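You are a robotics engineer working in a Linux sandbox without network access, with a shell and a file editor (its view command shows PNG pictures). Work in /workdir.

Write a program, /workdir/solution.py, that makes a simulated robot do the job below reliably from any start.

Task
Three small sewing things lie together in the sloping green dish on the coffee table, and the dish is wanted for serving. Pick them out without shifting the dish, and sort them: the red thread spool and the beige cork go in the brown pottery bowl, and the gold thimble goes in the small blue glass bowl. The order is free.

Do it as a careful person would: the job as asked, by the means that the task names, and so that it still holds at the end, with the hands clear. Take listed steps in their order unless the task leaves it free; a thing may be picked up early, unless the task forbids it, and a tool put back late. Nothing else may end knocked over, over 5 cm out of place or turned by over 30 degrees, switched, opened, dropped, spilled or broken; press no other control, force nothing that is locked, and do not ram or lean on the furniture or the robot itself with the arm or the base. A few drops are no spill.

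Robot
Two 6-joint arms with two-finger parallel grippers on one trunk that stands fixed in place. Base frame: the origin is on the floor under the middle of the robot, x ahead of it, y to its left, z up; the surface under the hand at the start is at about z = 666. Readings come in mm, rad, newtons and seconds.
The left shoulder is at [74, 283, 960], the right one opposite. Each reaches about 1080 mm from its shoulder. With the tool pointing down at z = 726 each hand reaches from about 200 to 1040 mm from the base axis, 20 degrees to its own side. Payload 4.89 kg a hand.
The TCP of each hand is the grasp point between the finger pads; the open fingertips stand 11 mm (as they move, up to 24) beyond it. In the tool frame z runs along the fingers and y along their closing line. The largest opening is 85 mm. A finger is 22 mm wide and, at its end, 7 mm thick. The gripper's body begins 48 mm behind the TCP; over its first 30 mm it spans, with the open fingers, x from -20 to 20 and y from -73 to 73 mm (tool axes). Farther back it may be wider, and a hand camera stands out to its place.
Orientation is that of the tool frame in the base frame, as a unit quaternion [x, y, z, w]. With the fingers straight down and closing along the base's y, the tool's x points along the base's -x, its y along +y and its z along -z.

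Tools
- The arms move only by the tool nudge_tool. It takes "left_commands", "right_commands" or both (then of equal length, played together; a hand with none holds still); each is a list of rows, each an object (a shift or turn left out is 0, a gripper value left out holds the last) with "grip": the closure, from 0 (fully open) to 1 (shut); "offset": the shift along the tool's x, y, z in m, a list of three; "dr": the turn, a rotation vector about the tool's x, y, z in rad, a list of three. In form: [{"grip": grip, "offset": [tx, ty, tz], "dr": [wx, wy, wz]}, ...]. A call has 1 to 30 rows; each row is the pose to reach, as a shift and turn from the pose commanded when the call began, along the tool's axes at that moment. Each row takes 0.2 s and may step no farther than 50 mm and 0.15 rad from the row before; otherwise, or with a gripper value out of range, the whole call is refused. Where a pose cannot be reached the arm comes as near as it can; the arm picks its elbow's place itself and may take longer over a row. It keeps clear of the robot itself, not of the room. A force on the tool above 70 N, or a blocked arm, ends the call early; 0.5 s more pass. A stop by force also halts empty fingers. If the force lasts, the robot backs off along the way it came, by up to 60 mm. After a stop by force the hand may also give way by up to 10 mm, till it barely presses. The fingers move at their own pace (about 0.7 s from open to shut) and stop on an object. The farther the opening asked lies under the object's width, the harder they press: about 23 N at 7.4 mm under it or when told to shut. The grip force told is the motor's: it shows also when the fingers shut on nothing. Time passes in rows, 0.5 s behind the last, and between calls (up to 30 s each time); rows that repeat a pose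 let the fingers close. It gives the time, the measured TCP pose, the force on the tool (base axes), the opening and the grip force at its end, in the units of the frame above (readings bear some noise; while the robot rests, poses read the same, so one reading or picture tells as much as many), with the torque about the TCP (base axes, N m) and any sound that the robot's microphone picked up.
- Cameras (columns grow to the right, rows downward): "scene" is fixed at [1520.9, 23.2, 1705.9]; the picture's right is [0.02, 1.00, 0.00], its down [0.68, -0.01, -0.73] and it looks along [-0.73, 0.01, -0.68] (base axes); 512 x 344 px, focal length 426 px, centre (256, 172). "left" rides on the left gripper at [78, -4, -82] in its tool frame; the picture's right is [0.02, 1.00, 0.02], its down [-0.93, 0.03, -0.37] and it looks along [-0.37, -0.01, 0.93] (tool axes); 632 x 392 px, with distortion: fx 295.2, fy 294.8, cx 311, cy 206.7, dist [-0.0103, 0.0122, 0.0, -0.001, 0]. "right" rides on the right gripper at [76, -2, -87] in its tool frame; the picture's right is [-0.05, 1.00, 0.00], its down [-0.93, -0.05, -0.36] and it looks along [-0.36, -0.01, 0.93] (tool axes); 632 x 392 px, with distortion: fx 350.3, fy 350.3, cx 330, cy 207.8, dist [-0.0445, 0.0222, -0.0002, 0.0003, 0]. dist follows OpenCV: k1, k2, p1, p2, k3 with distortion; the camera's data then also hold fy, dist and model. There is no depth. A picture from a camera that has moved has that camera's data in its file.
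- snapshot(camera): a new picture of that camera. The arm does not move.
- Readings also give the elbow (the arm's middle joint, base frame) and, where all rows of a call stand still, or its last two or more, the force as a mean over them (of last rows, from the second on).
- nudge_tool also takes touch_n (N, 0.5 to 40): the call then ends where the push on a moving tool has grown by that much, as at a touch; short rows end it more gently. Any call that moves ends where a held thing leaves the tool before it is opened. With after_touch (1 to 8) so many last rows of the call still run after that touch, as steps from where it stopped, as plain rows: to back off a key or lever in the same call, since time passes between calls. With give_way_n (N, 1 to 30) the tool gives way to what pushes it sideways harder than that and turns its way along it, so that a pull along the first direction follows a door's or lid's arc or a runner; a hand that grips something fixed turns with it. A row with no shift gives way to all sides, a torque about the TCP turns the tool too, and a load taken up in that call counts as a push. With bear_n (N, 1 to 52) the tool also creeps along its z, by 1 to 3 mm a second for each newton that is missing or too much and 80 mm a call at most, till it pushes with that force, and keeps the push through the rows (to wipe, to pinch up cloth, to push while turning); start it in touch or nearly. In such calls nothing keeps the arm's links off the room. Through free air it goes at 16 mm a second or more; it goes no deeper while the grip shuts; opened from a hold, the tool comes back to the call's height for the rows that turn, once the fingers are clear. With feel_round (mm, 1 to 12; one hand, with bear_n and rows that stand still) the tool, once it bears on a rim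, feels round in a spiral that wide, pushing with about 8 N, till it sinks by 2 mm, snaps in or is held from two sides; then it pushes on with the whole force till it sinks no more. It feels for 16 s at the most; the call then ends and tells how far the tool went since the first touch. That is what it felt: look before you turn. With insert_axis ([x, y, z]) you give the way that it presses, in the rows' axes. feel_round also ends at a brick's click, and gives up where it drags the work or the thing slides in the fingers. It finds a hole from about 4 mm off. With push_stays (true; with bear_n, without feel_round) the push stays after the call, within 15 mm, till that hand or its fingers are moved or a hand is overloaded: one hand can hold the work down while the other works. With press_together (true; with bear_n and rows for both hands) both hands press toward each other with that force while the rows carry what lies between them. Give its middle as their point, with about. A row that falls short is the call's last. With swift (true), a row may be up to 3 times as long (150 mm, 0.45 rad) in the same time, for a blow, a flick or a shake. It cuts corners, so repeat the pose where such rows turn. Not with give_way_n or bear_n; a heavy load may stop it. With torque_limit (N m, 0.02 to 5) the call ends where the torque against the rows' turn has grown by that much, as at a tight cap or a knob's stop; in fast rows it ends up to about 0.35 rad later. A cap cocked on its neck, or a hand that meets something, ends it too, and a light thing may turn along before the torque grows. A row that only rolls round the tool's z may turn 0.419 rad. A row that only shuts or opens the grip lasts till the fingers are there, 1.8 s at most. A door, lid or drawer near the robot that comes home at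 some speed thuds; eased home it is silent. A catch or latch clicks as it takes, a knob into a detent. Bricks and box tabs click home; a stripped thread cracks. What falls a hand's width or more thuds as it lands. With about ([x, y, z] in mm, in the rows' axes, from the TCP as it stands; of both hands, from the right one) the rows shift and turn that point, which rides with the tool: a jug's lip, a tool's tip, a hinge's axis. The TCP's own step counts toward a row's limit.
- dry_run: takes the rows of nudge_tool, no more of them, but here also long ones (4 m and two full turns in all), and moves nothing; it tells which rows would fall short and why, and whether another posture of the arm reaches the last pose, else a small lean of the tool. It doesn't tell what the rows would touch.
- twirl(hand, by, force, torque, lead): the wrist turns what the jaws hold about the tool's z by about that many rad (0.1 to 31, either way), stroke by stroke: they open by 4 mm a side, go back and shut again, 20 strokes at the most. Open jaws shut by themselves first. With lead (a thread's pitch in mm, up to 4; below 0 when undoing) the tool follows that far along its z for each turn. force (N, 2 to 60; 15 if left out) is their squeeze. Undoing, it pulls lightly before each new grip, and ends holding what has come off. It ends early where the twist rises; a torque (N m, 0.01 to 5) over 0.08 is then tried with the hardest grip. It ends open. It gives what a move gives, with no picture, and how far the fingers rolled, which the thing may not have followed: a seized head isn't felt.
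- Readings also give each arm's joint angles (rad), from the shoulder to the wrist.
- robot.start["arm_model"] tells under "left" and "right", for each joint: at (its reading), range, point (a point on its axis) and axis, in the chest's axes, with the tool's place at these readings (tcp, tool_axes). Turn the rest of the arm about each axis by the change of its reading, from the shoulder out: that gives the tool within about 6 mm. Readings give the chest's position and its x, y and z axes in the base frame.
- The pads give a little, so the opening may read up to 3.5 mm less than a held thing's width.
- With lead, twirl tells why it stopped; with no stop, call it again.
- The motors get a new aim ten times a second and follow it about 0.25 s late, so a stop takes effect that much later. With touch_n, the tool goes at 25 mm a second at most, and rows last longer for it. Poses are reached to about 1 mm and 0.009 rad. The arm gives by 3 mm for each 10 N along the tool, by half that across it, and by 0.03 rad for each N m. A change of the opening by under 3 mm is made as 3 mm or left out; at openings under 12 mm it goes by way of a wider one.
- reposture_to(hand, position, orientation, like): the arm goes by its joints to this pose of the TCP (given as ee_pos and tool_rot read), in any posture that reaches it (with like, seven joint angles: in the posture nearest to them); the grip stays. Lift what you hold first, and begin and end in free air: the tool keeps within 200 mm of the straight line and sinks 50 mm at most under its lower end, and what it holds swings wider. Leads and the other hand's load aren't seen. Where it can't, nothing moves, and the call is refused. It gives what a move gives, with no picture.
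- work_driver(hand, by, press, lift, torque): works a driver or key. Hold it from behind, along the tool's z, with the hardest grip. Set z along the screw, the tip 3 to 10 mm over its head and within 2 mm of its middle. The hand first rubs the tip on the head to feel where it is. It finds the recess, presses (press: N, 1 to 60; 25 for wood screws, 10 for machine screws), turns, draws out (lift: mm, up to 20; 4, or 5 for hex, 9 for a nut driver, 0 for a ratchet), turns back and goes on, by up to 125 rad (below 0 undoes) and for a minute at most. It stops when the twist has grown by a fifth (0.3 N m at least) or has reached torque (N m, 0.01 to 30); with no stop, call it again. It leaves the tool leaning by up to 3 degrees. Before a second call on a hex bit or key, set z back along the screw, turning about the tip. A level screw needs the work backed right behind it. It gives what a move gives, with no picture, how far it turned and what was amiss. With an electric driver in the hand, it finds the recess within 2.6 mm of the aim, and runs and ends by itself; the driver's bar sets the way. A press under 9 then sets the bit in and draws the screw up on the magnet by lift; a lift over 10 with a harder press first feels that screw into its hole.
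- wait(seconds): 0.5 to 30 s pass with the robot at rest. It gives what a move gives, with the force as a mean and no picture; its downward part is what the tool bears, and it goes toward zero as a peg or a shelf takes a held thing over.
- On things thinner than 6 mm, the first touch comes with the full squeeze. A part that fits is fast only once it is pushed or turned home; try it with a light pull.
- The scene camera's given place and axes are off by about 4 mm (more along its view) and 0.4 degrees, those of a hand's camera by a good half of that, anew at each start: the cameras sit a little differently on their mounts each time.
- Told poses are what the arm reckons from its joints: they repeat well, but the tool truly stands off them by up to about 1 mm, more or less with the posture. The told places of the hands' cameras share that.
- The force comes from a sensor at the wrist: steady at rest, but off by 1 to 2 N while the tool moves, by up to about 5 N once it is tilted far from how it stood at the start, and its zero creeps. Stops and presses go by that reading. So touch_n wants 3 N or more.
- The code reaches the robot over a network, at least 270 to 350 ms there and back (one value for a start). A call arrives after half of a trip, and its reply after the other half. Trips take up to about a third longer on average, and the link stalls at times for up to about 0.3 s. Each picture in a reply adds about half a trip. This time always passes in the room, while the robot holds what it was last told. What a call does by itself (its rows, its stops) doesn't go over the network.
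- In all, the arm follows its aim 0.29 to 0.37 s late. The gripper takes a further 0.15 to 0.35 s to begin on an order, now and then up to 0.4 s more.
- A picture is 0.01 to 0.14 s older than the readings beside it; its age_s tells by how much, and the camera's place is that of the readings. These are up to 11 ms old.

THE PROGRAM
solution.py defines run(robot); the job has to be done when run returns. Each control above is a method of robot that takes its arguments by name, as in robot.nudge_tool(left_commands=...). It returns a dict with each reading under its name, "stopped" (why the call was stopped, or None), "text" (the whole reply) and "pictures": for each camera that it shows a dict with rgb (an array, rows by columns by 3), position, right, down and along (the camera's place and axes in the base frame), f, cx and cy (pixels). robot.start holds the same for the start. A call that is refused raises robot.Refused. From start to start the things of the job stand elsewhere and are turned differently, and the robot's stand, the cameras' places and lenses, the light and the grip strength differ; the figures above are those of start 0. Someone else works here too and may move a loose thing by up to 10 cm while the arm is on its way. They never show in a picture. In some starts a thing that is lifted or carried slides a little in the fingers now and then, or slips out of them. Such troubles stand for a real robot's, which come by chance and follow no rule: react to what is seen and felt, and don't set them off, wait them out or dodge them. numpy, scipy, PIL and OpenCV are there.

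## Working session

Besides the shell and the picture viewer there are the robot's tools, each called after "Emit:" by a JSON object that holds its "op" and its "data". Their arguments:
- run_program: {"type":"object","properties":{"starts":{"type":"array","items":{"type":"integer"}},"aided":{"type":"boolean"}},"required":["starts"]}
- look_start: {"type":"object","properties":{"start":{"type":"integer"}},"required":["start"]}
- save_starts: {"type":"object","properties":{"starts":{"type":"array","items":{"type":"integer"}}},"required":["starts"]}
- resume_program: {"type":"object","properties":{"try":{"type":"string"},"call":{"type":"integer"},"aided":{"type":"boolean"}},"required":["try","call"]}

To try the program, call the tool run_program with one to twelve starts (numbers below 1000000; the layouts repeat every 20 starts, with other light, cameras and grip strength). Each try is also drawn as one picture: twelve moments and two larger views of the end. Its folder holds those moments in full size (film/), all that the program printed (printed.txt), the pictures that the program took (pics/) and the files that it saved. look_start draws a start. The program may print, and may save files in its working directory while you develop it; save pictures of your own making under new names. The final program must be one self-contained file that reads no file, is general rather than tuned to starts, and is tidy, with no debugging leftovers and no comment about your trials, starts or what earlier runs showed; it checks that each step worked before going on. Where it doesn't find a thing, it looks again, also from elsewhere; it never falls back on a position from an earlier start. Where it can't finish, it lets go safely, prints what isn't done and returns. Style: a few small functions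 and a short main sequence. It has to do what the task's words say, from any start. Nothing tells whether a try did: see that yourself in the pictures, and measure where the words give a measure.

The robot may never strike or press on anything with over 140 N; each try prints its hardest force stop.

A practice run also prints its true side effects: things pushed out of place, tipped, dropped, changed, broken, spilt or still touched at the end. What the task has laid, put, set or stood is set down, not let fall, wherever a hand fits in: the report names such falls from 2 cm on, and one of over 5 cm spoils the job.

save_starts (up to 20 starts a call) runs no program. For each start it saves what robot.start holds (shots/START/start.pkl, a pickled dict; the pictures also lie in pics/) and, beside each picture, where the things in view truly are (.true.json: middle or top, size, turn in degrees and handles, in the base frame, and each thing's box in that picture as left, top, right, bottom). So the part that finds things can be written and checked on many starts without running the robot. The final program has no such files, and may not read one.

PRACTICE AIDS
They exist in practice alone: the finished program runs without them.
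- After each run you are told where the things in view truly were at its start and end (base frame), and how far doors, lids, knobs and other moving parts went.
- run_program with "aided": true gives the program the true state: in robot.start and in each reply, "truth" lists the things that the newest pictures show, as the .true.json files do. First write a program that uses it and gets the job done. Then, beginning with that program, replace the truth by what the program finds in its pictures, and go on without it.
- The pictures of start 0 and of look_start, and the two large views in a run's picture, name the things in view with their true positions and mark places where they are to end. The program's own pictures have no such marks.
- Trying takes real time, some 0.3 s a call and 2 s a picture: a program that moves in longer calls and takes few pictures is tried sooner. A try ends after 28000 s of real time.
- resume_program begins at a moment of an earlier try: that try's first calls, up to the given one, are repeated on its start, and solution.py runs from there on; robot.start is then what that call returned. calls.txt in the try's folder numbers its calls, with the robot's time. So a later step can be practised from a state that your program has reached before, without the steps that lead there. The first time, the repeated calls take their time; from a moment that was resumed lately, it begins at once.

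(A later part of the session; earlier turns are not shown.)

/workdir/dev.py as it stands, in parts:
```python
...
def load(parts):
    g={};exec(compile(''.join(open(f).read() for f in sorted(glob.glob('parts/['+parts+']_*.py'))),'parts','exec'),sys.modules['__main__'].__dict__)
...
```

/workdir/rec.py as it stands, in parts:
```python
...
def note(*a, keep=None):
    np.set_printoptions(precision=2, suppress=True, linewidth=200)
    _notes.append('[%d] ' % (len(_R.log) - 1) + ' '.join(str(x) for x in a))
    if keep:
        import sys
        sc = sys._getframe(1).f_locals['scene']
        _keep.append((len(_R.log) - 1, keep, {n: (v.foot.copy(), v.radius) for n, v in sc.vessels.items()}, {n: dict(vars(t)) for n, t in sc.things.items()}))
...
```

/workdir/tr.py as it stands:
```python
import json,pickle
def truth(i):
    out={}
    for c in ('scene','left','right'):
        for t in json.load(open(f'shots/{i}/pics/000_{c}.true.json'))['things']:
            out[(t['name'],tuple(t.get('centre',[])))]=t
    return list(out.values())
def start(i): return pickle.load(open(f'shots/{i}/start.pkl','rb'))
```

```bash
cd /workdir && cat rec.py; echo ------; cat inj.py; echo -----; cat rep.py; echo ----; cat ed.py; ls runs | tail -20
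```

```text
class _Rec:
    def __init__(s, r):
        s._r = r; s.start = r.start; s.Refused = r.Refused; s.log = [('start', {}, r.start)]
    def __getattr__(s, n):
        def f(**k):
            o = getattr(s._r, n)(**k); s.log.append((n, k, o)); return o
        return f
_run = run
_notes = []; _keep = []
def note(*a, keep=None):
    np.set_printoptions(precision=2, suppress=True, linewidth=200)
    _notes.append('[%d] ' % (len(_R.log) - 1) + ' '.join(str(x) for x in a))
    if keep:
        import sys
        sc = sys._getframe(1).f_locals['scene']
        _keep.append((len(_R.log) - 1, keep, {n: (v.foot.copy(), v.radius) for n, v in sc.vessels.items()}, {n: dict(vars(t)) for n, t in sc.things.items()}))
def run(robot):
    import pickle
    global _R
    _R = _Rec(robot)
    try:
        _run(_R)
        for c in ('left', 'right', 'scene'): _R.snapshot(camera=c)
    finally:
        pickle.dump(_R.log, open('log.pkl', 'wb')); pickle.dump(_keep, open('keep.pkl', 'wb')); open('notes.txt', 'w').write('\n'.join(_notes) + '\n')
------


import random
_go = Arms.go
_dropped = set()
def _go2(self, hand, goals, shift=30):
    far = np.linalg.norm((goals[-1] - self.pose(hand))[:2])
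    if self.held and self.held.name not in _dropped and far > 120:
        _dropped.add(self.held.name)
        st = [self.pose(hand)] + list(goals)
        path = np.vstack([steps(a, b, shift, 0.12) for a, b in zip(st, st[1:])])[:30]
        k = random.Random(int(self.robot.start['left_ee_pos'][0] * 10) + len(_dropped)).randrange(0, len(path) - 2)
        rows = self.rows(hand, path[:k + 4])
        for r in rows[k:]: r['grip'] = 1 - (self.opening(hand) + 12) / 85
        self.reading = self.robot.nudge_tool(**{hand + '_commands': rows})
        self.grip(hand, 0)
        note("TROUBLE injected drop", self.pose(hand))
        raise Trouble(f"the {self.part_with(hand)} was dropped on purpose")
    _go(self, hand, goals, shift)
Arms.go = _go2
-----
import pickle,sys,re,numpy as np
from dev import TN
np.set_printoptions(precision=1,suppress=True,linewidth=200)
brief='-b' in sys.argv
for r in [a for a in sys.argv[1:] if a[0]!='-']:
    L=pickle.load(open(r+'/log.pkl','rb'));K=pickle.load(open(r+'/keep.pkl','rb'))
    H={}
    for j,(n,k,o) in enumerate(L):
        if n in('snapshot','start'):
            for t in o.get('truth',[]): H.setdefault(t['name'],[]).append((j,t))
    mv=[]
    for n in ('glazed dish','porridge bowl','tea light bowl','candlestick','table lamp'):
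        if n in H:
            a,b=H[n][0][1],H[n][-1][1];d=np.linalg.norm(np.subtract(a['centre'],b['centre']));y=(b['yaw']-a['yaw']+180)%360-180
            if d or y or n=='glazed dish': mv.append('%s %.0fmm %ddeg@%d'%(n,d,y,H[n][-1][0]))
    print('==',r,len(L),'; '.join(mv))
    out=[]
    for j,(holder,place,missing,nv),ves,th in K:
        s=''
        for n in missing:
            tt=[t for i,t in H.get(TN[n],[]) if i<=j]
            near=tt and np.linalg.norm((np.array(tt[-1]['centre'])-place)[:2])<(ves[holder][1] if holder else 70)
            if n in th:
                s+=' %s%.2f'%(n[0],th[n]['score'])
                if tt: s+='/%.0f'%np.linalg.norm(th[n]['centre']-tt[-1]['centre'])
            elif near: s+=' MISSED-'+n
            elif not tt: s+=' no-'+n
        out.append('%d:%s%s'%(j,str(holder)[:2],s))
    print('  ',' | '.join(out))
    line=''
    for l in open(r+'/notes.txt'):
        l=re.sub(r'np\.float(64|32)|[(),]','',l.strip());l=re.sub(r'(\d\.\d)\d+',r'\1',l);l=re.sub(' +',' ',l);w=l.replace('[',' ').replace(']',' ').split()
        if len(w)<2: continue
        if w[1]=='TROUBLE' or w[1]=='stray' or (w[1]=='stopped' and 'as much as was asked' not in l): line+='\n   !'+l[:230]
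        if brief: continue
        if w[1]=='grasp': line+='\n   %s %s %s lean%.0f gdafrsa %s'%(w[0],w[2][0],w[3],np.degrees(np.hypot(float(w[9]),float(w[10]))),' '.join(w[-7:]))
        if w[1]=='lowered' and w[-1]=='True': line+=' touch%s'%w[4]
        if w[1]=='gripped': line+=' grip %s/%s'%(w[2],w[3])
        if w[1]=='set': line+=' > lean%.0f fall %s free %s'%(np.degrees(np.hypot(float(w[7]),float(w[8]))),w[-3],w[-2])
        if w[1]=='confirm': line+=' c%s'%w[2]
        if w[1]=='release': line+=' rel %s'%w[2]
    if line: print(line[1:])
----
def sub(f, a, b):
    import glob
    f = glob.glob('/workdir/parts/' + f + '*')[0]
    s = open(f).read(); assert s.count(a) == 1, (f, a, s.count(a)); open(f, 'w').write(s.replace(a, b))
def span(f, a, b, new):
    import glob
    f = glob.glob('/workdir/parts/' + f + '*')[0]
    s = open(f).read(); i = s.index(a); j = s.index(b, i + 1) if b else len(s); open(f, 'w').write(s[:i] + new + s[j:])
008_start7
009_start13
009_start16
009_start18
009_start2
009_start4
009_start7
010_start1
010_start11
010_start14
010_start5
010_start8
010_start9
011_start18
015_start10
015_start12
015_start14
015_start3
015_start5
015_start9
```

```bash
cd /workdir && cat > mkfinal.py <<'EOF'
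import glob,re,sys
src=''.join(open(f).read() for f in sorted(glob.glob('parts/*.py')))
out=[l for l in src.split('\n') if 'note(' not in l and not l.rstrip().endswith('# note')]
s='\n'.join(out).rstrip()+'\n'
compile(s,'solution.py','exec')
open(sys.argv[1] if len(sys.argv)>1 else 'solution.py','w').write(s)
print(len(out),'lines')
EOF
python mkfinal.py /tmp/final.py; python -m pyflakes /tmp/final.py 2>&1 | head; cat parts/*.py rec.py > solution.py; python -c "import solution"; df -h /workdir | tail -1; du -sh runs
```

```text
1008 lines
python3.13: No module named pyflakes
/dev/vda        252G  3.6G   78G   5% /
1.9G	runs
```

Emit:
{"op": "run_program", "data": {"starts": [204,217,218,200,202,206,215,219,213,216], "aided": true}}

```text
start 204: the program ran to its end; ended at 338 s after 124 calls; force stops 0; side effects: none; picture: runs/016_start204/film.png
truly, at the start (base frame, mm): thread spool middle [788.0, -247.0, 698.0], turned 85.0 degrees; porridge bowl middle [906.0, 203.0, 700.0], turned 67.0 degrees; cork middle [821.0, -256.0, 691.0], turned 153.0 degrees; thimble middle [812.0, -235.0, 691.0], turned 120.0 degrees; tea light bowl middle [390.0, -344.0, 696.0], turned 93.0 degrees
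truly, at the end (base frame, mm): thread spool middle [927.0, 210.0, 695.0], turned 112.0 degrees; porridge bowl middle [906.0, 203.0, 700.0], turned 67.0 degrees; cork middle [879.0, 203.0, 694.0], turned -164.0 degrees; thimble middle [387.0, -347.0, 685.0], turned 150.0 degrees; tea light bowl middle [390.0, -344.0, 696.0], turned 93.0 degrees
truly, parts that move: table lamp switch turns from 0 (shut) to 20 (open) degrees: -0 at the start, -0 to -0 on the way, -0 at the end
The spool is in the brown bowl.
The cork is in the brown bowl.
The thimble is in the blue bowl.

start 217: the program ran to its end; ended at 320 s after 119 calls; force stops 0; side effects: none; picture: runs/016_start217/film.png
truly, at the start (base frame, mm): thread spool middle [489.0, -148.0, 690.0], turned 0.0 degrees; porridge bowl middle [752.0, 197.0, 692.0], turned 104.0 degrees; cork middle [482.0, -183.0, 683.0], turned 5.0 degrees; thimble middle [505.0, -169.0, 677.0], turned 93.0 degrees; tea light bowl middle [968.0, -46.0, 688.0], turned 175.0 degrees; table lamp switch middle [484.0, -290.0, 731.0], turned to -0.0 degrees (shut 0.0, open 20.0); glazed dish middle [490.0, -166.0, 684.0], turned 0.0 degrees; table lamp middle [534.0, -382.0, 886.0], turned 0.0 degrees; pebble middle [647.0, -70.0, 673.0], turned 24.0 degrees
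truly, at the end (base frame, mm): thread spool middle [756.0, 199.0, 681.0], turned 12.0 degrees; porridge bowl middle [752.0, 197.0, 692.0], turned 104.0 degrees; cork middle [726.0, 188.0, 687.0], turned 120.0 degrees; thimble middle [971.0, -42.0, 677.0], turned 75.0 degrees; tea light bowl middle [968.0, -46.0, 688.0], turned 175.0 degrees
truly, parts that move: table lamp switch turns from 0 (shut) to 20 (open) degrees: -0 at the start, -0 to -0 on the way, -0 at the end
The spool is in the brown bowl.
The cork is in the brown bowl.
The thimble is in the blue bowl.

start 218: the program ran to its end; ended at 314 s after 120 calls; force stops 0; side effects: none; picture: runs/016_start218/film.png
truly, at the start (base frame, mm): thread spool middle [512.0, -101.0, 685.0], turned 1.0 degrees; porridge bowl middle [633.0, 127.0, 687.0], turned -37.0 degrees; cork middle [507.0, -136.0, 677.0], turned -79.0 degrees; thimble middle [527.0, -122.0, 677.0], turned 49.0 degrees; tea light bowl middle [952.0, 51.0, 684.0], turned -31.0 degrees; table lamp switch middle [507.0, -243.0, 725.0], turned to -0.0 degrees (shut 0.0, open 20.0); glazed dish middle [513.0, -119.0, 678.0], turned 1.0 degrees; table lamp middle [558.0, -335.0, 880.0], turned 1.0 degrees; pebble middle [695.0, -64.0, 668.0], turned 68.0 degrees; pebble middle [735.0, -113.0, 668.0], turned 74.0 degrees
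truly, at the end (base frame, mm): thread spool middle [648.0, 126.0, 676.0], turned 13.0 degrees; porridge bowl middle [633.0, 127.0, 687.0], turned -37.0 degrees; cork middle [606.0, 124.0, 680.0], turned 34.0 degrees; thimble middle [960.0, 56.0, 671.0], turned 96.0 degrees; tea light bowl middle [952.0, 51.0, 684.0], turned -31.0 degrees
truly, parts that move: table lamp switch turns from 0 (shut) to 20 (open) degrees: -0 at the start, -0 to -0 on the way, -0 at the end
The spool is in the brown bowl.
The cork is in the brown bowl.
The thimble is in the blue bowl.

start 200: the program ran to its end; ended at 483 s after 185 calls; force stops 0; side effects: none; picture: runs/016_start200/film.png
truly, at the start (base frame, mm): thread spool middle [747.0, 155.0, 697.0], turned 174.0 degrees; porridge bowl middle [282.0, 216.0, 699.0], turned 104.0 degrees; cork middle [753.0, 190.0, 690.0], turned 176.0 degrees; thimble middle [729.0, 181.0, 683.0], turned 58.0 degrees; tea light bowl middle [904.0, -164.0, 695.0], turned -62.0 degrees; candlestick middle [448.0, 296.0, 762.0], turned 172.0 degrees; pebble middle [487.0, 201.0, 680.0], turned -92.0 degrees; table lamp middle [719.0, 394.0, 893.0], turned 176.0 degrees; pebble middle [594.0, 104.0, 680.0], turned -137.0 degrees; table lamp switch middle [763.0, 298.0, 737.0], turned to -0.0 degrees (shut 0.0, open 20.0); reading glasses middle [441.0, 538.0, 685.0], turned -86.0 degrees; glazed dish middle [748.0, 173.0, 690.0], turned 176.0 degrees
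truly, at the end (base frame, mm): thread spool middle [284.0, 223.0, 696.0], turned 175.0 degrees; porridge bowl middle [282.0, 216.0, 699.0], turned 104.0 degrees; cork middle [756.0, 192.0, 690.0], turned -177.0 degrees; thimble middle [900.0, -168.0, 683.0], turned 1.0 degrees; tea light bowl middle [904.0, -164.0, 695.0], turned -62.0 degrees
truly, parts that move: table lamp switch turns from 0 (shut) to 20 (open) degrees: -0 at the start, -0 to -0 on the way, -0 at the end
Trouble: the right hand cannot get at the cork
Trouble: the right hand cannot get at the cork
Trouble: the right hand cannot get at the cork
Trouble: the right hand cannot get at the cork
Trouble: the right hand cannot get at the cork
Trouble: the right hand cannot get at the cork
Trouble: the right hand cannot get at the cork
Trouble: the thimble has slipped out of the fingers
Trouble: the right hand cannot get at the cork
Trouble: the right hand cannot get at the cork
Trouble: the right hand cannot get at the cork
Trouble: the right hand cannot get at the cork
Trouble: the right hand cannot get at the cork
Trouble: the right hand cannot get at the cork
Trouble: the right hand cannot get at the cork
The spool is in the brown bowl.
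Not done: the cork was not seen in the brown bowl.
The thimble is in the blue bowl.

start 202: the program ran to its end; ended at 332 s after 126 calls; force stops 0; side effects: none; picture: runs/016_start202/film.png
truly, at the start (base frame, mm): thread spool middle [802.0, 178.0, 685.0], turned 173.0 degrees; porridge bowl middle [816.0, -249.0, 688.0], turned 163.0 degrees; cork middle [808.0, 212.0, 678.0], turned 174.0 degrees; thimble middle [787.0, 202.0, 671.0], turned 55.0 degrees; tea light bowl middle [486.0, 184.0, 684.0], turned 68.0 degrees; candlestick middle [453.0, 318.0, 747.0], turned 163.0 degrees; pebble middle [569.0, 219.0, 668.0], turned -129.0 degrees; pebble middle [641.0, 144.0, 668.0], turned -126.0 degrees; table lamp middle [783.0, 416.0, 880.0], turned 174.0 degrees; reading glasses middle [479.0, 514.0, 673.0], turned -78.0 degrees; table lamp switch middle [822.0, 319.0, 725.0], turned to -0.0 degrees (shut 0.0, open 20.0); glazed dish middle [803.0, 196.0, 679.0], turned 174.0 degrees
truly, at the end (base frame, mm): thread spool middle [827.0, -246.0, 684.0], turned 175.0 degrees; porridge bowl middle [816.0, -248.0, 688.0], turned 162.0 degrees; cork middle [794.0, -248.0, 676.0], turned -160.0 degrees; thimble middle [499.0, 188.0, 671.0], turned -160.0 degrees; tea light bowl middle [486.0, 184.0, 684.0], turned 68.0 degrees
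truly, parts that move: table lamp switch turns from 0 (shut) to 20 (open) degrees: -0 at the start, -0 to -0 on the way, -0 at the end
Trouble: the cork has slipped out of the fingers
Trouble: the thimble has slipped out of the fingers
The spool is in the brown bowl.
The cork is in the brown bowl.
The thimble is in the blue bowl.

start 206: the program ran to its end; ended at 312 s after 119 calls; force stops 0; side effects: none; picture: runs/016_start206/film.png
truly, at the start (base frame, mm): thread spool middle [716.0, -138.0, 633.0], turned 88.0 degrees; porridge bowl middle [517.0, -214.0, 631.0], turned 44.0 degrees; cork middle [743.0, -143.0, 623.0], turned 43.0 degrees; thimble middle [737.0, -119.0, 617.0], turned 154.0 degrees; tea light bowl middle [555.0, 211.0, 628.0], turned -13.0 degrees; candlestick middle [801.0, 200.0, 694.0], turned 104.0 degrees; pebble middle [773.0, 85.0, 614.0], turned 129.0 degrees; pebble middle [682.0, 4.0, 614.0], turned 96.0 degrees; glazed dish middle [727.0, -134.0, 624.0], turned 88.0 degrees; table lamp switch middle [839.0, -144.0, 666.0], turned to -0.0 degrees (shut 0.0, open 20.0); table lamp middle [924.0, -102.0, 806.0], turned 88.0 degrees
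truly, at the end (base frame, mm): thread spool middle [529.0, -214.0, 621.0], turned 92.0 degrees; porridge bowl middle [517.0, -214.0, 631.0], turned 44.0 degrees; cork middle [492.0, -214.0, 626.0], turned 101.0 degrees; thimble middle [559.0, 203.0, 617.0], turned -144.0 degrees; tea light bowl middle [555.0, 211.0, 628.0], turned -13.0 degrees
truly, parts that move: table lamp switch turns from 0 (shut) to 20 (open) degrees: -0 at the start, -0 to -0 on the way, -0 at the end
The spool is in the brown bowl.
The cork is in the brown bowl.
The thimble is in the blue bowl.

start 215: the program ran to its end; ended at 314 s after 120 calls; force stops 0; side effects: none; picture: runs/016_start215/film.png
truly, at the start (base frame, mm): thread spool middle [767.0, -197.0, 696.0], turned 85.0 degrees; porridge bowl middle [555.0, -61.0, 698.0], turned -2.0 degrees; cork middle [801.0, -206.0, 688.0], turned 88.0 degrees; thimble middle [790.0, -185.0, 682.0], turned 162.0 degrees; tea light bowl middle [498.0, -296.0, 694.0], turned -95.0 degrees; pebble middle [710.0, -5.0, 678.0], turned 136.0 degrees; pebble middle [808.0, 54.0, 678.0], turned -174.0 degrees; candlestick middle [905.0, 128.0, 760.0], turned 26.0 degrees; glazed dish middle [785.0, -199.0, 689.0], turned 85.0 degrees
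truly, at the end (base frame, mm): thread spool middle [563.0, -61.0, 694.0], turned 75.0 degrees; porridge bowl middle [554.0, -62.0, 698.0], turned -1.0 degrees; cork middle [529.0, -61.0, 690.0], turned 118.0 degrees; thimble middle [493.0, -303.0, 682.0], turned 156.0 degrees; tea light bowl middle [498.0, -296.0, 694.0], turned -95.0 degrees
truly, parts that move: table lamp switch turns from 0 (shut) to 20 (open) degrees: -0 at the start, -0 to -0 on the way, -0 at the end
The spool is in the brown bowl.
The cork is in the brown bowl.
The thimble is in the blue bowl.

start 219: the program ran to its end; ended at 409 s after 168 calls; force stops 0; side effects: none; picture: runs/016_start219/film.png
truly, at the start (base frame, mm): thread spool middle [730.0, -133.0, 642.0], turned 92.0 degrees; porridge bowl middle [469.0, -229.0, 644.0], turned -127.0 degrees; cork middle [758.0, -157.0, 635.0], turned -19.0 degrees; thimble middle [751.0, -135.0, 629.0], turned 151.0 degrees; tea light bowl middle [590.0, 281.0, 641.0], turned -106.0 degrees; candlestick middle [852.0, 137.0, 700.0], turned 93.0 degrees; pebble middle [709.0, 55.0, 626.0], turned -172.0 degrees; pebble middle [665.0, -26.0, 626.0], turned 97.0 degrees; glazed dish middle [742.0, -148.0, 636.0], turned 87.0 degrees; table lamp middle [943.0, -119.0, 822.0], turned 87.0 degrees; table lamp switch middle [856.0, -160.0, 679.0], turned to -0.0 degrees (shut 0.0, open 20.0)
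truly, at the end (base frame, mm): thread spool middle [461.0, -215.0, 634.0], turned 121.0 degrees; porridge bowl middle [469.0, -229.0, 644.0], turned -127.0 degrees; cork middle [477.0, -242.0, 639.0], turned -22.0 degrees; thimble middle [576.0, 283.0, 633.0], turned 61.0 degrees; tea light bowl middle [590.0, 281.0, 641.0], turned -106.0 degrees
truly, parts that move: table lamp switch turns from 0 (shut) to 20 (open) degrees: -0 at the start, -0 to -0 on the way, -0 at the end
Trouble: the thimble has slipped out of the fingers
The spool is in the brown bowl.
The cork is in the brown bowl.
The thimble is in the blue bowl.

start 213: the program ran to its end; ended at 428 s after 149 calls; force stops 0; side effects: none; picture: runs/016_start213/film.png
truly, at the start (base frame, mm): thread spool middle [700.0, -148.0, 607.0], turned 11.0 degrees; porridge bowl middle [713.0, 157.0, 612.0], turned -26.0 degrees; cork middle [725.0, -179.0, 603.0], turned -94.0 degrees; thimble middle [721.0, -154.0, 597.0], turned 151.0 degrees; tea light bowl middle [426.0, 42.0, 608.0], turned 113.0 degrees; table lamp switch middle [818.0, -183.0, 645.0], turned to -0.0 degrees (shut 0.0, open 20.0); glazed dish middle [709.0, -169.0, 604.0], turned 86.0 degrees; table lamp middle [903.0, -146.0, 781.0], turned 86.0 degrees; candlestick middle [832.0, 91.0, 664.0], turned 114.0 degrees; pebble middle [658.0, 11.0, 594.0], turned 141.0 degrees; pebble middle [769.0, 35.0, 594.0], turned 124.0 degrees
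truly, at the end (base frame, mm): thread spool middle [703.0, 171.0, 602.0], turned 120.0 degrees; porridge bowl middle [712.0, 157.0, 612.0], turned -25.0 degrees; cork middle [717.0, 149.0, 602.0], turned -107.0 degrees; thimble middle [426.0, 38.0, 597.0], turned 169.0 degrees; tea light bowl middle [426.0, 42.0, 608.0], turned 113.0 degrees
truly, parts that move: table lamp switch turns from 0 (shut) to 20 (open) degrees: -0 at the start, -0 to -0 on the way, -0 at the end
Trouble: something is in the way in the brown bowl
Trouble: something is in the way in the brown bowl
Trouble: something is in the way in the brown bowl
The spool is in the brown bowl.
The cork is in the brown bowl.
The thimble is in the blue bowl.

start 216: the program ran to its end; ended at 391 s after 158 calls; force stops 0; side effects: none; picture: runs/016_start216/film.png
truly, at the start (base frame, mm): thread spool middle [758.0, -200.0, 643.0], turned 84.0 degrees; porridge bowl middle [415.0, -160.0, 641.0], turned 2.0 degrees; cork middle [787.0, -210.0, 634.0], turned 86.0 degrees; thimble middle [807.0, -205.0, 639.0], turned 87.0 degrees; tea light bowl middle [621.0, 25.0, 638.0], turned -75.0 degrees; pebble middle [718.0, -36.0, 625.0], turned 74.0 degrees; pebble middle [788.0, 7.0, 625.0], turned -171.0 degrees; candlestick middle [907.0, 136.0, 698.0], turned 116.0 degrees; glazed dish middle [774.0, -199.0, 634.0], turned 86.0 degrees
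truly, at the end (base frame, mm): thread spool middle [423.0, -150.0, 632.0], turned 32.0 degrees; porridge bowl middle [415.0, -161.0, 641.0], turned 2.0 degrees; cork middle [405.0, -176.0, 636.0], turned 142.0 degrees; thimble middle [611.0, 23.0, 631.0], turned 130.0 degrees; tea light bowl middle [621.0, 25.0, 638.0], turned -75.0 degrees
truly, parts that move: table lamp switch turns from 0 (shut) to 20 (open) degrees: -0 at the start, -0 to -0 on the way, -0 at the end
Trouble: the thimble has slipped out of the fingers
The spool is in the brown bowl.
The cork is in the brown bowl.
The thimble is in the blue bowl.
```

```bash
cd /workdir; python rep.py runs/016_start200 runs/016_start213 runs/016_start202 runs/016_start219 runs/016_start216 | cut -c1-420; python rep.py -b runs/016_start2{04,17,18,06,15} | grep -v '^   [0-9]'
```

```text
== runs/016_start200 186 glazed dish 0mm 0deg@181
   22:gr s0.46/3 c0.58/2 t0.88/3 | 34:br | 45:br s0.46/1 | 51:gr c0.79/3 t0.66/4 | 57:gr c0.79/2 t0.72/2 | 63:gr c0.79/3 t0.72/2 | 69:gr c0.79/2 t0.74/2 | 75:gr c0.81/2 t0.69/2 | 81:gr c0.79/3 t0.65/2 | 87:gr c0.78/2 t0.71/2 | 93:gr c0.80/3 t0.72/2 | 108:gr c0.75/2 t0.74/2 | 120:bl | 131:bl t0.45/2 | 135:br s0.46/2 | 141:gr c0.85/1 | 147:gr c0.85/2 | 153:gr c0.84/2 | 159:gr c0.86/1 | 165:gr c0.85/2 | 171:gr c0.84/2 |
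   22 r spool lean17 gdafrsa 8. 13. 0. 1.6 5.2 4.1 34.9 grip 28.9/30.0 > lean0 fall 0. free 20. c1.4 touch-4.8 c1.8 rel 28.9
   ![51] TROUBLE the right hand cannot get at the cork
   ![57] TROUBLE the right hand cannot get at the cork
   ![63] TROUBLE the right hand cannot get at the cork
   ![69] TROUBLE the right hand cannot get at the cork
   ![75] TROUBLE the right hand cannot get at the cork
   ![81] TROUBLE the right hand cannot get at the cork
   ![87] TROUBLE the right hand cannot get at the cork
   93 r thimble lean18 gdafrsa 3. 0. -5. 0.2 3.6 14.2 25.5 grip 17.9/19.4
   ![101] stopped stopped in row 8 right hand: the held thing left the tool; the commanded pose is now the measured one 0.0 [-0.4 1.1 0.7]
   ![101] TROUBLE the thimble has slipped out of the fingers
   108 r thimble lean11 gdafrsa 8. 3. 0. 1.0 2.9 105.8 18.7 grip 23.7/25.0 > lean0 fall 1.6 free 20. c0.4 c3.2 rel 23.7
   ![141] TROUBLE the right hand cannot get at the cork
   ![147] TROUBLE the right hand cannot get at the cork
   ![153] TROUBLE the right hand cannot get at the cork
   ![159] TROUBLE the right hand cannot get at the cork
   ![165] TROUBLE the right hand cannot get at the cork
   ![171] TROUBLE the right hand cannot get at the cork
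   ![177] TROUBLE the right hand cannot get at the cork
== runs/016_start213 150 glazed dish 0mm 0deg@145; porridge bowl 1mm 1deg@149
   22:gr s0.63/2 c0.64/2 t0.65/3 | 34:br | 46:br s0.73/2 | 53:gr c0.48/2 t0.95/3 | 65:br s0.70/2 | 74:br s0.71/1 | 83:br s0.69/1 | 92:br s0.71/1 | 104:br s0.74/3 c0.46/3 | 110:gr t0.65/1 | 122:bl | 133:bl t0.37/1 | 137:br s0.66/3 c0.44/2 | 141:br s0.71/2 c0.47/3 | 145:bl t0.47/2
   22 r spool lean26 gdafrsa 8. 3. 5. 1.0 3.5 106.5 49.7 grip 39.2/38.8 > lean0 fall 0.7 free 20. c0.1 c1.9 rel 39.2
   53 r cork lean29 gdafrsa 5. 6.5 5. 1.3 3.4 11.2 27.6 grip 22.8/24.2 > lean13 fall 0. free 3.3 c0.1 touch-17.1
   ![69] TROUBLE something is in the way in the brown bowl > lean13 fall 0. free 4.4 c0.1 touch-16.1
   ![78] TROUBLE something is in the way in the brown bowl > lean13 fall 0. free 3.8 c0.1 touch-16.4
   ![87] TROUBLE something is in the way in the brown bowl > lean13 fall 0. free 5.2 c0.1 touch-1.6 c2.8 rel 22.8
   110 l thimble lean24 gdafrsa 8. 3. 5. 0.7 20. 0.9 31.6 grip 16.8/18.0 > lean13 fall 1.1 free 20. c3.1 touch-1.5 c13.9 rel 16.0
== runs/016_start202 127 glazed dish 3mm 0deg@122; porridge bowl 1mm -1deg@126
   22:gr s0.45/2 c0.54/2 t0.61/2 | 34:br | 45:br s0.45/1 | 51:gr c0.77/2 t0.49/3 | 66:No c0.80/1 | 78:br s0.46/1 | 89:br s0.45/2 c0.35/4 | 95:gr t0.43/2 | 110:bl t0.40/1 | 114:br s0.48/1 c0.37/2 | 118:br s0.47/2 c0.36/1 | 122:bl t0.40/1
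   22 r spool lean17 gdafrsa 8. 13. 0. 1.8 3.6 3.7 33.2 grip 28.8/29.6 > lean0 fall 0. free 20. c1.8 touch-6.5 c2.2 rel 28.3
   51 r cork lean24 gdafrsa 5. 13. 5. 1.1 3.0 0.7 34.8 grip 26.4/28.0
   ![60] stopped stopped in row 14 right hand: the held thing left the tool; the commanded pose is now the measured one 0.0 [-0.3 -0.7 -0.7]
   ![60] TROUBLE the cork has slipped out of the fingers
   66 r cork lean0 gdafrsa 8. 13. 0. 2.6 20. 0.9 60. grip 26.8/28.4 > lean6 fall 7.7 free 4.4 c1.4 c1.1 rel 26.8
   95 r thimble lean23 gdafrsa 3. 0. 5. 1.0 20. 103.6 36.3 grip 24.0/23.9
   ![106] stopped stopped in row 4 right hand: the held thing left the tool; the commanded pose is now the measured one 0.0 [0.3 -0.6 -0.5]
   ![106] TROUBLE the thimble has slipped out of the fingers
== runs/016_start219 169 glazed dish 0mm 0deg@153
   22:gr s0.53/3 c0.63/2 t0.30/2 | 34:br | 45:br s0.70/3 | 51:gr c0.55/2 t0.65/2 | 63:br s0.66/2 | 74:br s0.68/1 c0.60/5 | 80:gr t0.41/2 | 95:gr MISSED-thimble | 118:gr MISSED-thimble | 122:br s0.66/3 c0.56/5 | 127:bl | 131:br s0.67/2 c0.47/7 | 135:br s0.68/1 c0.42/6 | 141:gr t0.27/2 | 153:bl | 164:bl t0.42/1
   22 r spool lean29 gdafrsa 3. 6.5 -5. 0.8 6.6 111.4 50.7 grip 41.7/40.9 > lean0 fall 1.4 free 20. c0.5 c1.6 rel 41.7
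   51 r cork lean29 gdafrsa 8. 9. 5. 1.6 6.9 1.1 25.9 grip 24.4/25.2 > lean13 fall 1.7 free 2.8 c1.6 touch-6.4 c0.5 rel 24.4
   80 r thimble lean29 gdafrsa 8. 4.5 5. 1.8 20. 6.0 24.3 grip 17.9/18.2
   ![88] stopped stopped in row 7 right hand: the held thing left the tool; the commanded pose is now the measured one 0.0 [-0.9 -0.9 1.9]
   ![88] TROUBLE the thimble has slipped out of the fingers
   ![112] stray [ 200. -750. 624.] 0.0
   ![112] stray [ 200. -750. 624.] 0.0
   ![112] stray [ 200. -750. 624.] 0.0
   141 l thimble lean24 gdafrsa 8. 6.5 5. 1.3 20. 0.2 18.8 grip 17.6/17.4 > lean0 fall 0. free 20. c1.0 touch-1.6 c2.8 rel 17.1
== runs/016_start216 159 glazed dish 0mm 0deg@154; porridge bowl 1mm 0deg@158
   22:gr s0.47/1 c0.43/2 t0.25/4 | 34:br | 45:br s0.69/1 | 51:gr c0.68/2 t0.37/2 | 63:br s0.70/2 | 74:br s0.70/1 c0.84/4 | 80:gr t0.49/1 | 95:gr MISSED-thimble | 119:gr t0.19/0 | 131:bl | 142:bl t0.42/2 | 146:br s0.72/3 c0.83/5 | 150:br s0.72/3 c0.81/5 | 154:bl t0.44/2
   22 r spool lean35 gdafrsa 5. 13. 0. 1.8 4.2 2.9 60. grip 26.9/27.1 > lean0 fall 0.0 free 20. c2.8 touch-2.0 c4.3 rel 26.9
   51 r cork lean29 gdafrsa 8. 6.5 5. 1.8 3.4 3.7 35.3 grip 23.4/25.6 > lean0 fall 5.9 free 3.9 c0.7 c6.4 rel 23.1
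   80 r thimble lean23 gdafrsa 8. 4.5 5. 1.0 20. 4.8 20.1 grip 18.9/17.9
   ![88] stopped stopped in row 10 right hand: the held thing left the tool; the commanded pose is now the measured one 0.0 [-0.3 -0.1 -0.1]
   ![88] TROUBLE the thimble has slipped out of the fingers
   ![113] stray [ 200. -750. 621.] 0.0
   ![113] stray [ 200. -750. 621.] 0.0
   ![113] stray [ 200. -750. 621.] 0.0
   119 r thimble lean29 gdafrsa 5. 9. 5. 1.4 20. 1.9 30.4 grip 18.5/17.1 > lean0 fall 3.3 free 20. c0.3 touch-4.7 c2.2 rel 17.5
== runs/016_start204 125 glazed dish 1mm 0deg@114
== runs/016_start217 120 glazed dish 0mm 0deg@83
== runs/016_start218 121 glazed dish 0mm 0deg@111
== runs/016_start206 120 glazed dish 0mm 0deg@115
== runs/016_start215 121 glazed dish 0mm 0deg@116; porridge bowl 1mm 1deg@120
```

View /workdir/runs/016_start200/film.png

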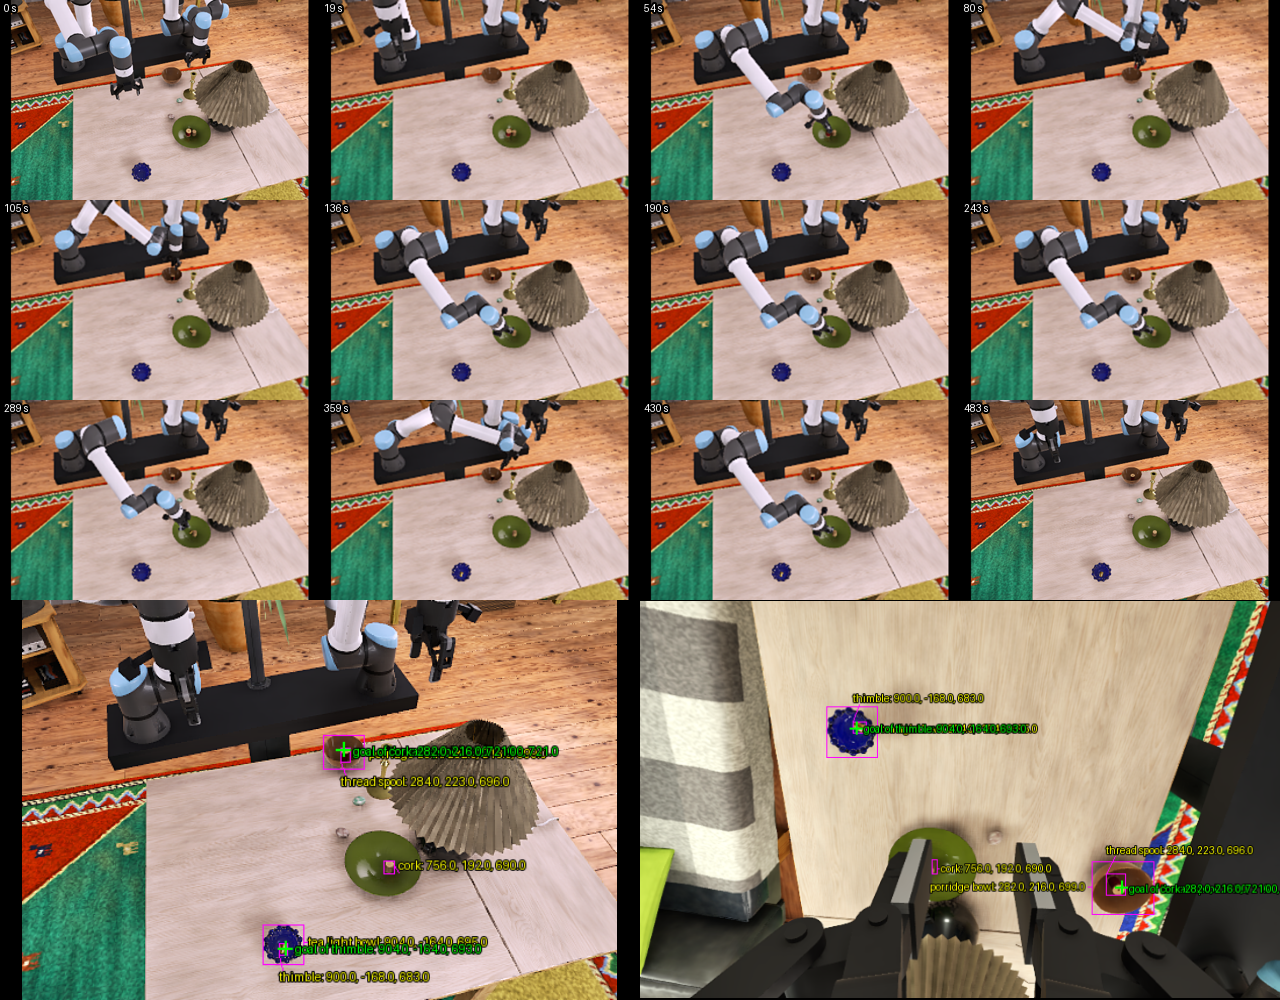

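```bash
cd /workdir && cat refit.py; echo ----; cat show.py; echo ----; cat maps.py; echo; echo ----; cat dev.py | head -60; cat rs.py; grep -h -e scene -e '\[51\]' -e '\[177\]' runs/016_start200/notes.txt | cut -c1-600
```

```text
from dev import *
from multiprocessing import Pool
def note(*a,**k): pass
load('abcdef')
cv2.setNumThreads(1)
import __main__ as M
def one(r):
    L,V=views_of(r);K=pickle.load(open(r+'/keep.pkl','rb'));out=[];seen=set()
    for j,(holder,place,missing,nv),ves,th in K:
        W=[v for v in V if v.call<=j][-nv:]
        if L[W[0].call-1][2].get(W[0].hand+'_grasp_force',0)>10 and L[W[0].call-1][2][W[0].hand+'_opening']>9: continue
        T={};[T.update(v.truth) for v in W]
        here={n:T[TN[n]] for n in TN if TN[n] in T and np.linalg.norm((T[TN[n]]['centre']-place)[:2])<(ves[holder][1] if holder else 110)}
        key=(holder,tuple(here),tuple(np.round(place/30)) if not holder else 0)
        if key in seen or (ONLY and str(holder)[:2] not in ONLY): continue
        seen.add(key)
        sc=Scene.__new__(Scene);sc.vessels={n:Vessel(n,f,R,1) for n,(f,R) in ves.items()};sc.things={};sc.first_views=V[:6]
        M.look_at=lambda *a,**k:W; M.update_vessel=lambda *a:True
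        class A: held=None
        inspect(A,sc,'x',ves[holder][0] if holder else place)
        s=''
        for n in TN:
            if n in sc.things: s+=' %s%.2f/%.0f'%(n[0],sc.things[n].score,np.linalg.norm(sc.things[n].centre-here[n]['centre'])) if n in here else ' FALSE-%s%.2f'%(n,sc.things[n].score)
            elif n in here: s+=' MISS-'+n
        out.append('%d:%s%s'%(j,str(holder)[:2],s))
    return r[5:]+' '+' | '.join(out)
ONLY=[a[1:] for a in sys.argv[1:] if a[0]=='-']
with Pool(2) as p:
    for s in p.imap(one,[a for a in sys.argv[1:] if a[0]!='-']): print(s)
----
from dev import *
def note(*a,**k): pass
load('abcde')
# usage: run:call[,call] ...  shows the views of the inspection that ended at that call
rows=[]
for a in sys.argv[1:]:
    r,cs=a.split(':');r='runs/'+r;L,V=views_of(r);K={k[0]:k for k in pickle.load(open(r+'/keep.pkl','rb'))}
    for c in map(int,cs.split(',')):
        j,(holder,place,missing,nv),ves,th=K[c]
        W=[v for v in V if v.call<=j][-nv:]
        T=[Thing(**t) for n,t in th.items() if n in missing]
        c=np.mean([t.centre for t in T],0) if T else place+15*UP
        rows+=[draw(v,T,c,100,1.3) for v in W]
rows+=[rows[0]*0]*(-len(rows)%6)
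cv2.imwrite('pics/o.png',np.vstack([np.hstack(rows[i:i+6]) for i in range(0,len(rows),6)]))
----
from dev import *
def note(*a,**k): pass
load('abcdef')
import __main__ as M
rows=[]
def heat(v,m,lo,hi,c):
    keep=v.rgb;v.rgb=(cv2.applyColorMap((((m-lo)/(hi-lo)).clip(0,1)*255).astype(np.uint8),cv2.COLORMAP_TURBO)[...,::-1]/220.)**(1/.7)
    im=draw(v,[],c,90,1);v.rgb=keep;return im
for a in sys.argv[1:]:
    r,c,name=a.split(':');r='runs/'+r;L,V=views_of(r);K={k[0]:k for k in pickle.load(open(r+'/keep.pkl','rb'))}
    j,(holder,place,missing,nv),ves,th=K[int(c)]
    W=[v for v in V if v.call<=j][-nv:]
    sc=Scene.__new__(Scene);sc.vessels={n:Vessel(n,f,R,1) for n,(f,R) in ves.items()};sc.things={};sc.first_views=V[:6]
    M.look_at=lambda *a,**k:W; M.update_vessel=lambda *a:True
    class A: held=None
    inspect(A,sc,'x',ves[holder][0] if holder else place)
    T={};[T.update(v.truth) for v in W];c=sc.things[name].centre if name in sc.things else np.array(T[TN[name]]['centre'])
    print(a,{n:round(t.score,2) for n,t in sc.things.items()},[round(float(np.median(v.look_up(v.redness,sc.vessels[DISH].foot+lathe(sc.vessels[DISH].profile()[:-2],8)))),2) for v in W])
    row=[]
    for v in W:
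        m=material_maps(v,[t for n,t in sc.things.items() if n!=name])
        row+=[draw(v,list(sc.things.values()),c,90,1),heat(v,v.redness,-.4,.6,c) if name=='thimble' else heat(v,m[...,0],-1,1,c),heat(v,m[...,{"thimble":3,"cork":2,"spool":1}[name]],-1,1,c)]
    rows.append(np.hstack(row+[row[0]*0]*(9-len(row))))
cv2.imwrite('pics/o.png',np.vstack(rows))

----
import pickle,glob,sys,time
from tr import *
def load(parts):
    g={};exec(compile(''.join(open(f).read() for f in sorted(glob.glob('parts/['+parts+']_*.py'))),'parts','exec'),sys.modules['__main__'].__dict__)
def alltruth(i,L=()):
    T={t['name']:t for t in truth(i%20)}
    for r in L: T.update({t['name']:t for t in r.get('truth',[])})
    return T
def views_of(path):
    import __main__ as M
    L=pickle.load(open(path+'/log.pkl','rb'));s=L[0][2];V=[];import numpy as np;mt={'left':np.zeros(3),'right':np.zeros(3)}
    for j,(n,k,o) in enumerate(L):
        if 'time_s' in o: s=o
        if n=='snapshot' and k['camera']!='scene':
            h=k['camera'];v=M.View(o['pictures'][h],M.pose_of(s,h),s[h+'_opening'],mt[h]);v.call=j;v.hand=h;v.pose=M.pose_of(s,h);v.raw=o['pictures'][h]['rgb'];v.truth={t['name']:t for t in o.get('truth',[])};V.append(v);v.mount=mt[h]
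            own=[w for w in V if w.hand==h]
            if len(own)==3:
                mt[h]=M.mount_error(own)
                for w in own: w.eye=w.eye+M.turn_of(w.pose).apply(mt[h]);w.mount=mt[h]
    return L,V
TN={'spool':'thread spool','cork':'cork','thimble':'thimble'}
def draw(v,things,c,half=75,S=1.5):
    import numpy as np,cv2
    im=cv2.resize((v.rgb**.7*220).clip(0,255).astype(np.uint8)[...,::-1],None,fx=S,fy=S,interpolation=cv2.INTER_CUBIC)
    for t in things:
        cv2.polylines(im,[cv2.convexHull(((v.project(t.surface())+.5)*S).astype(np.int32))],True,{'spool':(255,255,0),'cork':(255,0,255),'thimble':(255,255,255)}[t.name],1)
    im=cv2.copyMakeBorder(im,400,400,400,400,0);c=(v.project(c)*S).clip(0,[632*S,392*S]).astype(int)+400;h=int(half*S)
    return im[c[1]-h:c[1]+h,c[0]-h:c[0]+h].copy()
import re,sys,numpy as np
D={}
for l in open('/tmp/rf.txt'):
    run=l.split()[0]
    for part in l.split(' ',1)[1].split('|'):
        w=part.split()
        if not w: continue
        h=w[0].split(':')[1]
        for x in w[1:]:
            m=re.match(r'([sct])(-?[\d.]+)/(\d+)',x)
            if m: D.setdefault((h,m[1]),[]).append((float(m[2]),int(m[3]),run+':'+w[0]))
            elif not(h=='No' and x.startswith('MISS')): print(run,w[0],x)
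for k,a in sorted(D.items()): print(k,len(a),'score min',min(a)[::2],'med %.2f'%np.median([x[0] for x in a]),'err med',np.median([x[1] for x in a]),'max',max(a,key=lambda x:x[1])[1:])
[16] scene 668 1.0514285714285714 [[721.0, 396.0, 233.0], [446.0, 297.0, 193.0], [792.0, 257.0, 248.0]] [Vessel(name='green dish', foot=array([747, 175, 668]), radius=np.float64(110.4), score=0.6064216494560242), Vessel(name='brown bowl', foot=array([286, 216, 668]), radius=np.float64(70.72), score=0.4579082131385803), Vessel(name='blue bowl', foot=array([ 906, -162,  668]), radius=np.float64(47.300000000000004), score=0.48696306347846985)]
[51] vessel Vessel(name='green dish', foot=array([747.88, 175.08, 664.  ]), radius=np.float64(112.4), score=0.6576531529426575) shift 0.5656854249492059
[51] inspect green dish [747.88 175.08 664.  ] ['cork', 'thimble']
[51] found Thing(name='cork', centre=array([753.96, 192.29, 688.04]), axis=array([-0.01,  0.02,  1.  ]), diameter=np.float64(28.632063028149464), length=np.float64(30.599293219954887), score=np.float64(0.7867365739984673))
[51] found Thing(name='thimble', centre=array([728.98, 183.81, 680.9 ]), axis=array([ 0.99,  0.01, -0.17]), diameter=np.float64(19.739986289042807), length=np.float64(25.077047842734334), score=np.float64(0.6615362178561708))
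[51] TROUBLE the right hand cannot get at the cork
[177] vessel Vessel(name='green dish', foot=array([747.48, 173.88, 666.  ]), radius=np.float64(110.4), score=0.6421657204627991) shift 0.8485281374238892
[177] inspect green dish [747.48 173.88 666.  ] ['cork']
[177] found Thing(name='cork', centre=array([756.89, 192.74, 690.19]), axis=array([0.03, 0.06, 1.  ]), diameter=np.float64(27.930380169507576), length=np.float64(29.7888716481109), score=np.float64(0.860668155256636))
[177] TROUBLE the right hand cannot get at the cork
```

```bash
cd /workdir && python maps.py 016_start219:95:thimble 016_start219:118:thimble 016_start219:141:thimble 016_start216:95:thimble 016_start216:119:thimble; python - <<'EOF'
import pickle,numpy as np
for r in ('202','200','219','216'):
    L=pickle.load(open(f'/workdir/runs/016_start{r}/log.pkl','rb'))
    last={}
    for j,(n,k,o) in enumerate(L):
        if n not in('snapshot','start'): continue
        for t in o.get('truth',[]):
            if t['name'] in ('glazed dish','thimble'):
                key=(t['centre'],t.get('size'))
                if last.get(t['name'])!=key and (t['name']=='glazed dish' or 78<j<145): print(r,j,{k:v for k,v in t.items() if k in('name','centre','size','yaw','top')})
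                last[t['name']]=key
EOF
```

```text
016_start219:95:thimble {} [-0.23, -0.23, -0.22]
016_start219:118:thimble {} [-0.22, -0.23, -0.22]
016_start219:141:thimble {'thimble': np.float64(0.27)} [-0.22, -0.16, -0.21]
016_start216:95:thimble {} [-0.29, -0.28, -0.29]
016_start216:119:thimble {'thimble': np.float64(0.19)} [-0.28, -0.27, -0.26]
202 0 {'name': 'glazed dish', 'centre': [803.0, 196.0, 679.0], 'size': [222.0, 211.0, 48.0], 'yaw': 174.0}
202 62 {'name': 'glazed dish', 'centre': [801.0, 198.0, 679.0], 'size': [222.0, 211.0, 48.0], 'yaw': 174.0}
202 91 {'name': 'thimble', 'centre': [784.0, 203.0, 671.0], 'size': [19.0, 19.0, 24.0], 'yaw': 53.0}
202 105 {'name': 'thimble', 'centre': [516.0, 201.0, 767.0], 'size': [19.0, 19.0, 24.0], 'yaw': 49.0}
202 108 {'name': 'thimble', 'centre': [499.0, 188.0, 671.0], 'size': [19.0, 19.0, 24.0], 'yaw': -160.0}
200 0 {'name': 'glazed dish', 'centre': [748.0, 173.0, 690.0], 'size': [223.0, 212.0, 49.0], 'yaw': 176.0}
200 104 {'name': 'thimble', 'centre': [739.0, 176.0, 683.0], 'size': [20.0, 20.0, 24.0], 'yaw': -7.0}
200 118 {'name': 'thimble', 'centre': [906.0, -121.0, 782.0], 'size': [20.0, 20.0, 24.0], 'yaw': 79.0}
200 120 {'name': 'thimble', 'centre': [913.0, -150.0, 781.0], 'size': [20.0, 20.0, 24.0], 'yaw': 60.0}
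200 122 {'name': 'thimble', 'centre': [902.0, -166.0, 780.0], 'size': [20.0, 20.0, 24.0], 'yaw': 60.0}
200 125 {'name': 'thimble', 'centre': [902.0, -166.0, 685.0], 'size': [20.0, 20.0, 24.0], 'yaw': 59.0}
200 129 {'name': 'thimble', 'centre': [900.0, -168.0, 683.0], 'size': [20.0, 20.0, 24.0], 'yaw': 1.0}
219 0 {'name': 'glazed dish', 'centre': [742.0, -148.0, 636.0], 'size': [205.0, 195.0, 45.0], 'yaw': 87.0}
219 91 {'name': 'thimble', 'centre': [754.0, -129.0, 635.0], 'size': [19.0, 19.0, 23.0], 'yaw': 99.0}
216 0 {'name': 'glazed dish', 'centre': [774.0, -199.0, 634.0], 'size': [203.0, 193.0, 44.0], 'yaw': 86.0}
216 91 {'name': 'thimble', 'centre': [793.0, -199.0, 631.0], 'size': [19.0, 19.0, 22.0], 'yaw': 135.0}
216 129 {'name': 'thimble', 'centre': [651.0, 25.0, 729.0], 'size': [19.0, 19.0, 22.0], 'yaw': 122.0}
216 131 {'name': 'thimble', 'centre': [682.0, 29.0, 732.0], 'size': [19.0, 19.0, 22.0], 'yaw': 97.0}
216 133 {'name': 'thimble', 'centre': [616.0, 25.0, 728.0], 'size': [19.0, 19.0, 22.0], 'yaw': 126.0}
216 136 {'name': 'thimble', 'centre': [616.0, 25.0, 634.0], 'size': [19.0, 19.0, 22.0], 'yaw': 126.0}
216 140 {'name': 'thimble', 'centre': [611.0, 23.0, 631.0], 'size': [19.0, 19.0, 22.0], 'yaw': 130.0}
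```

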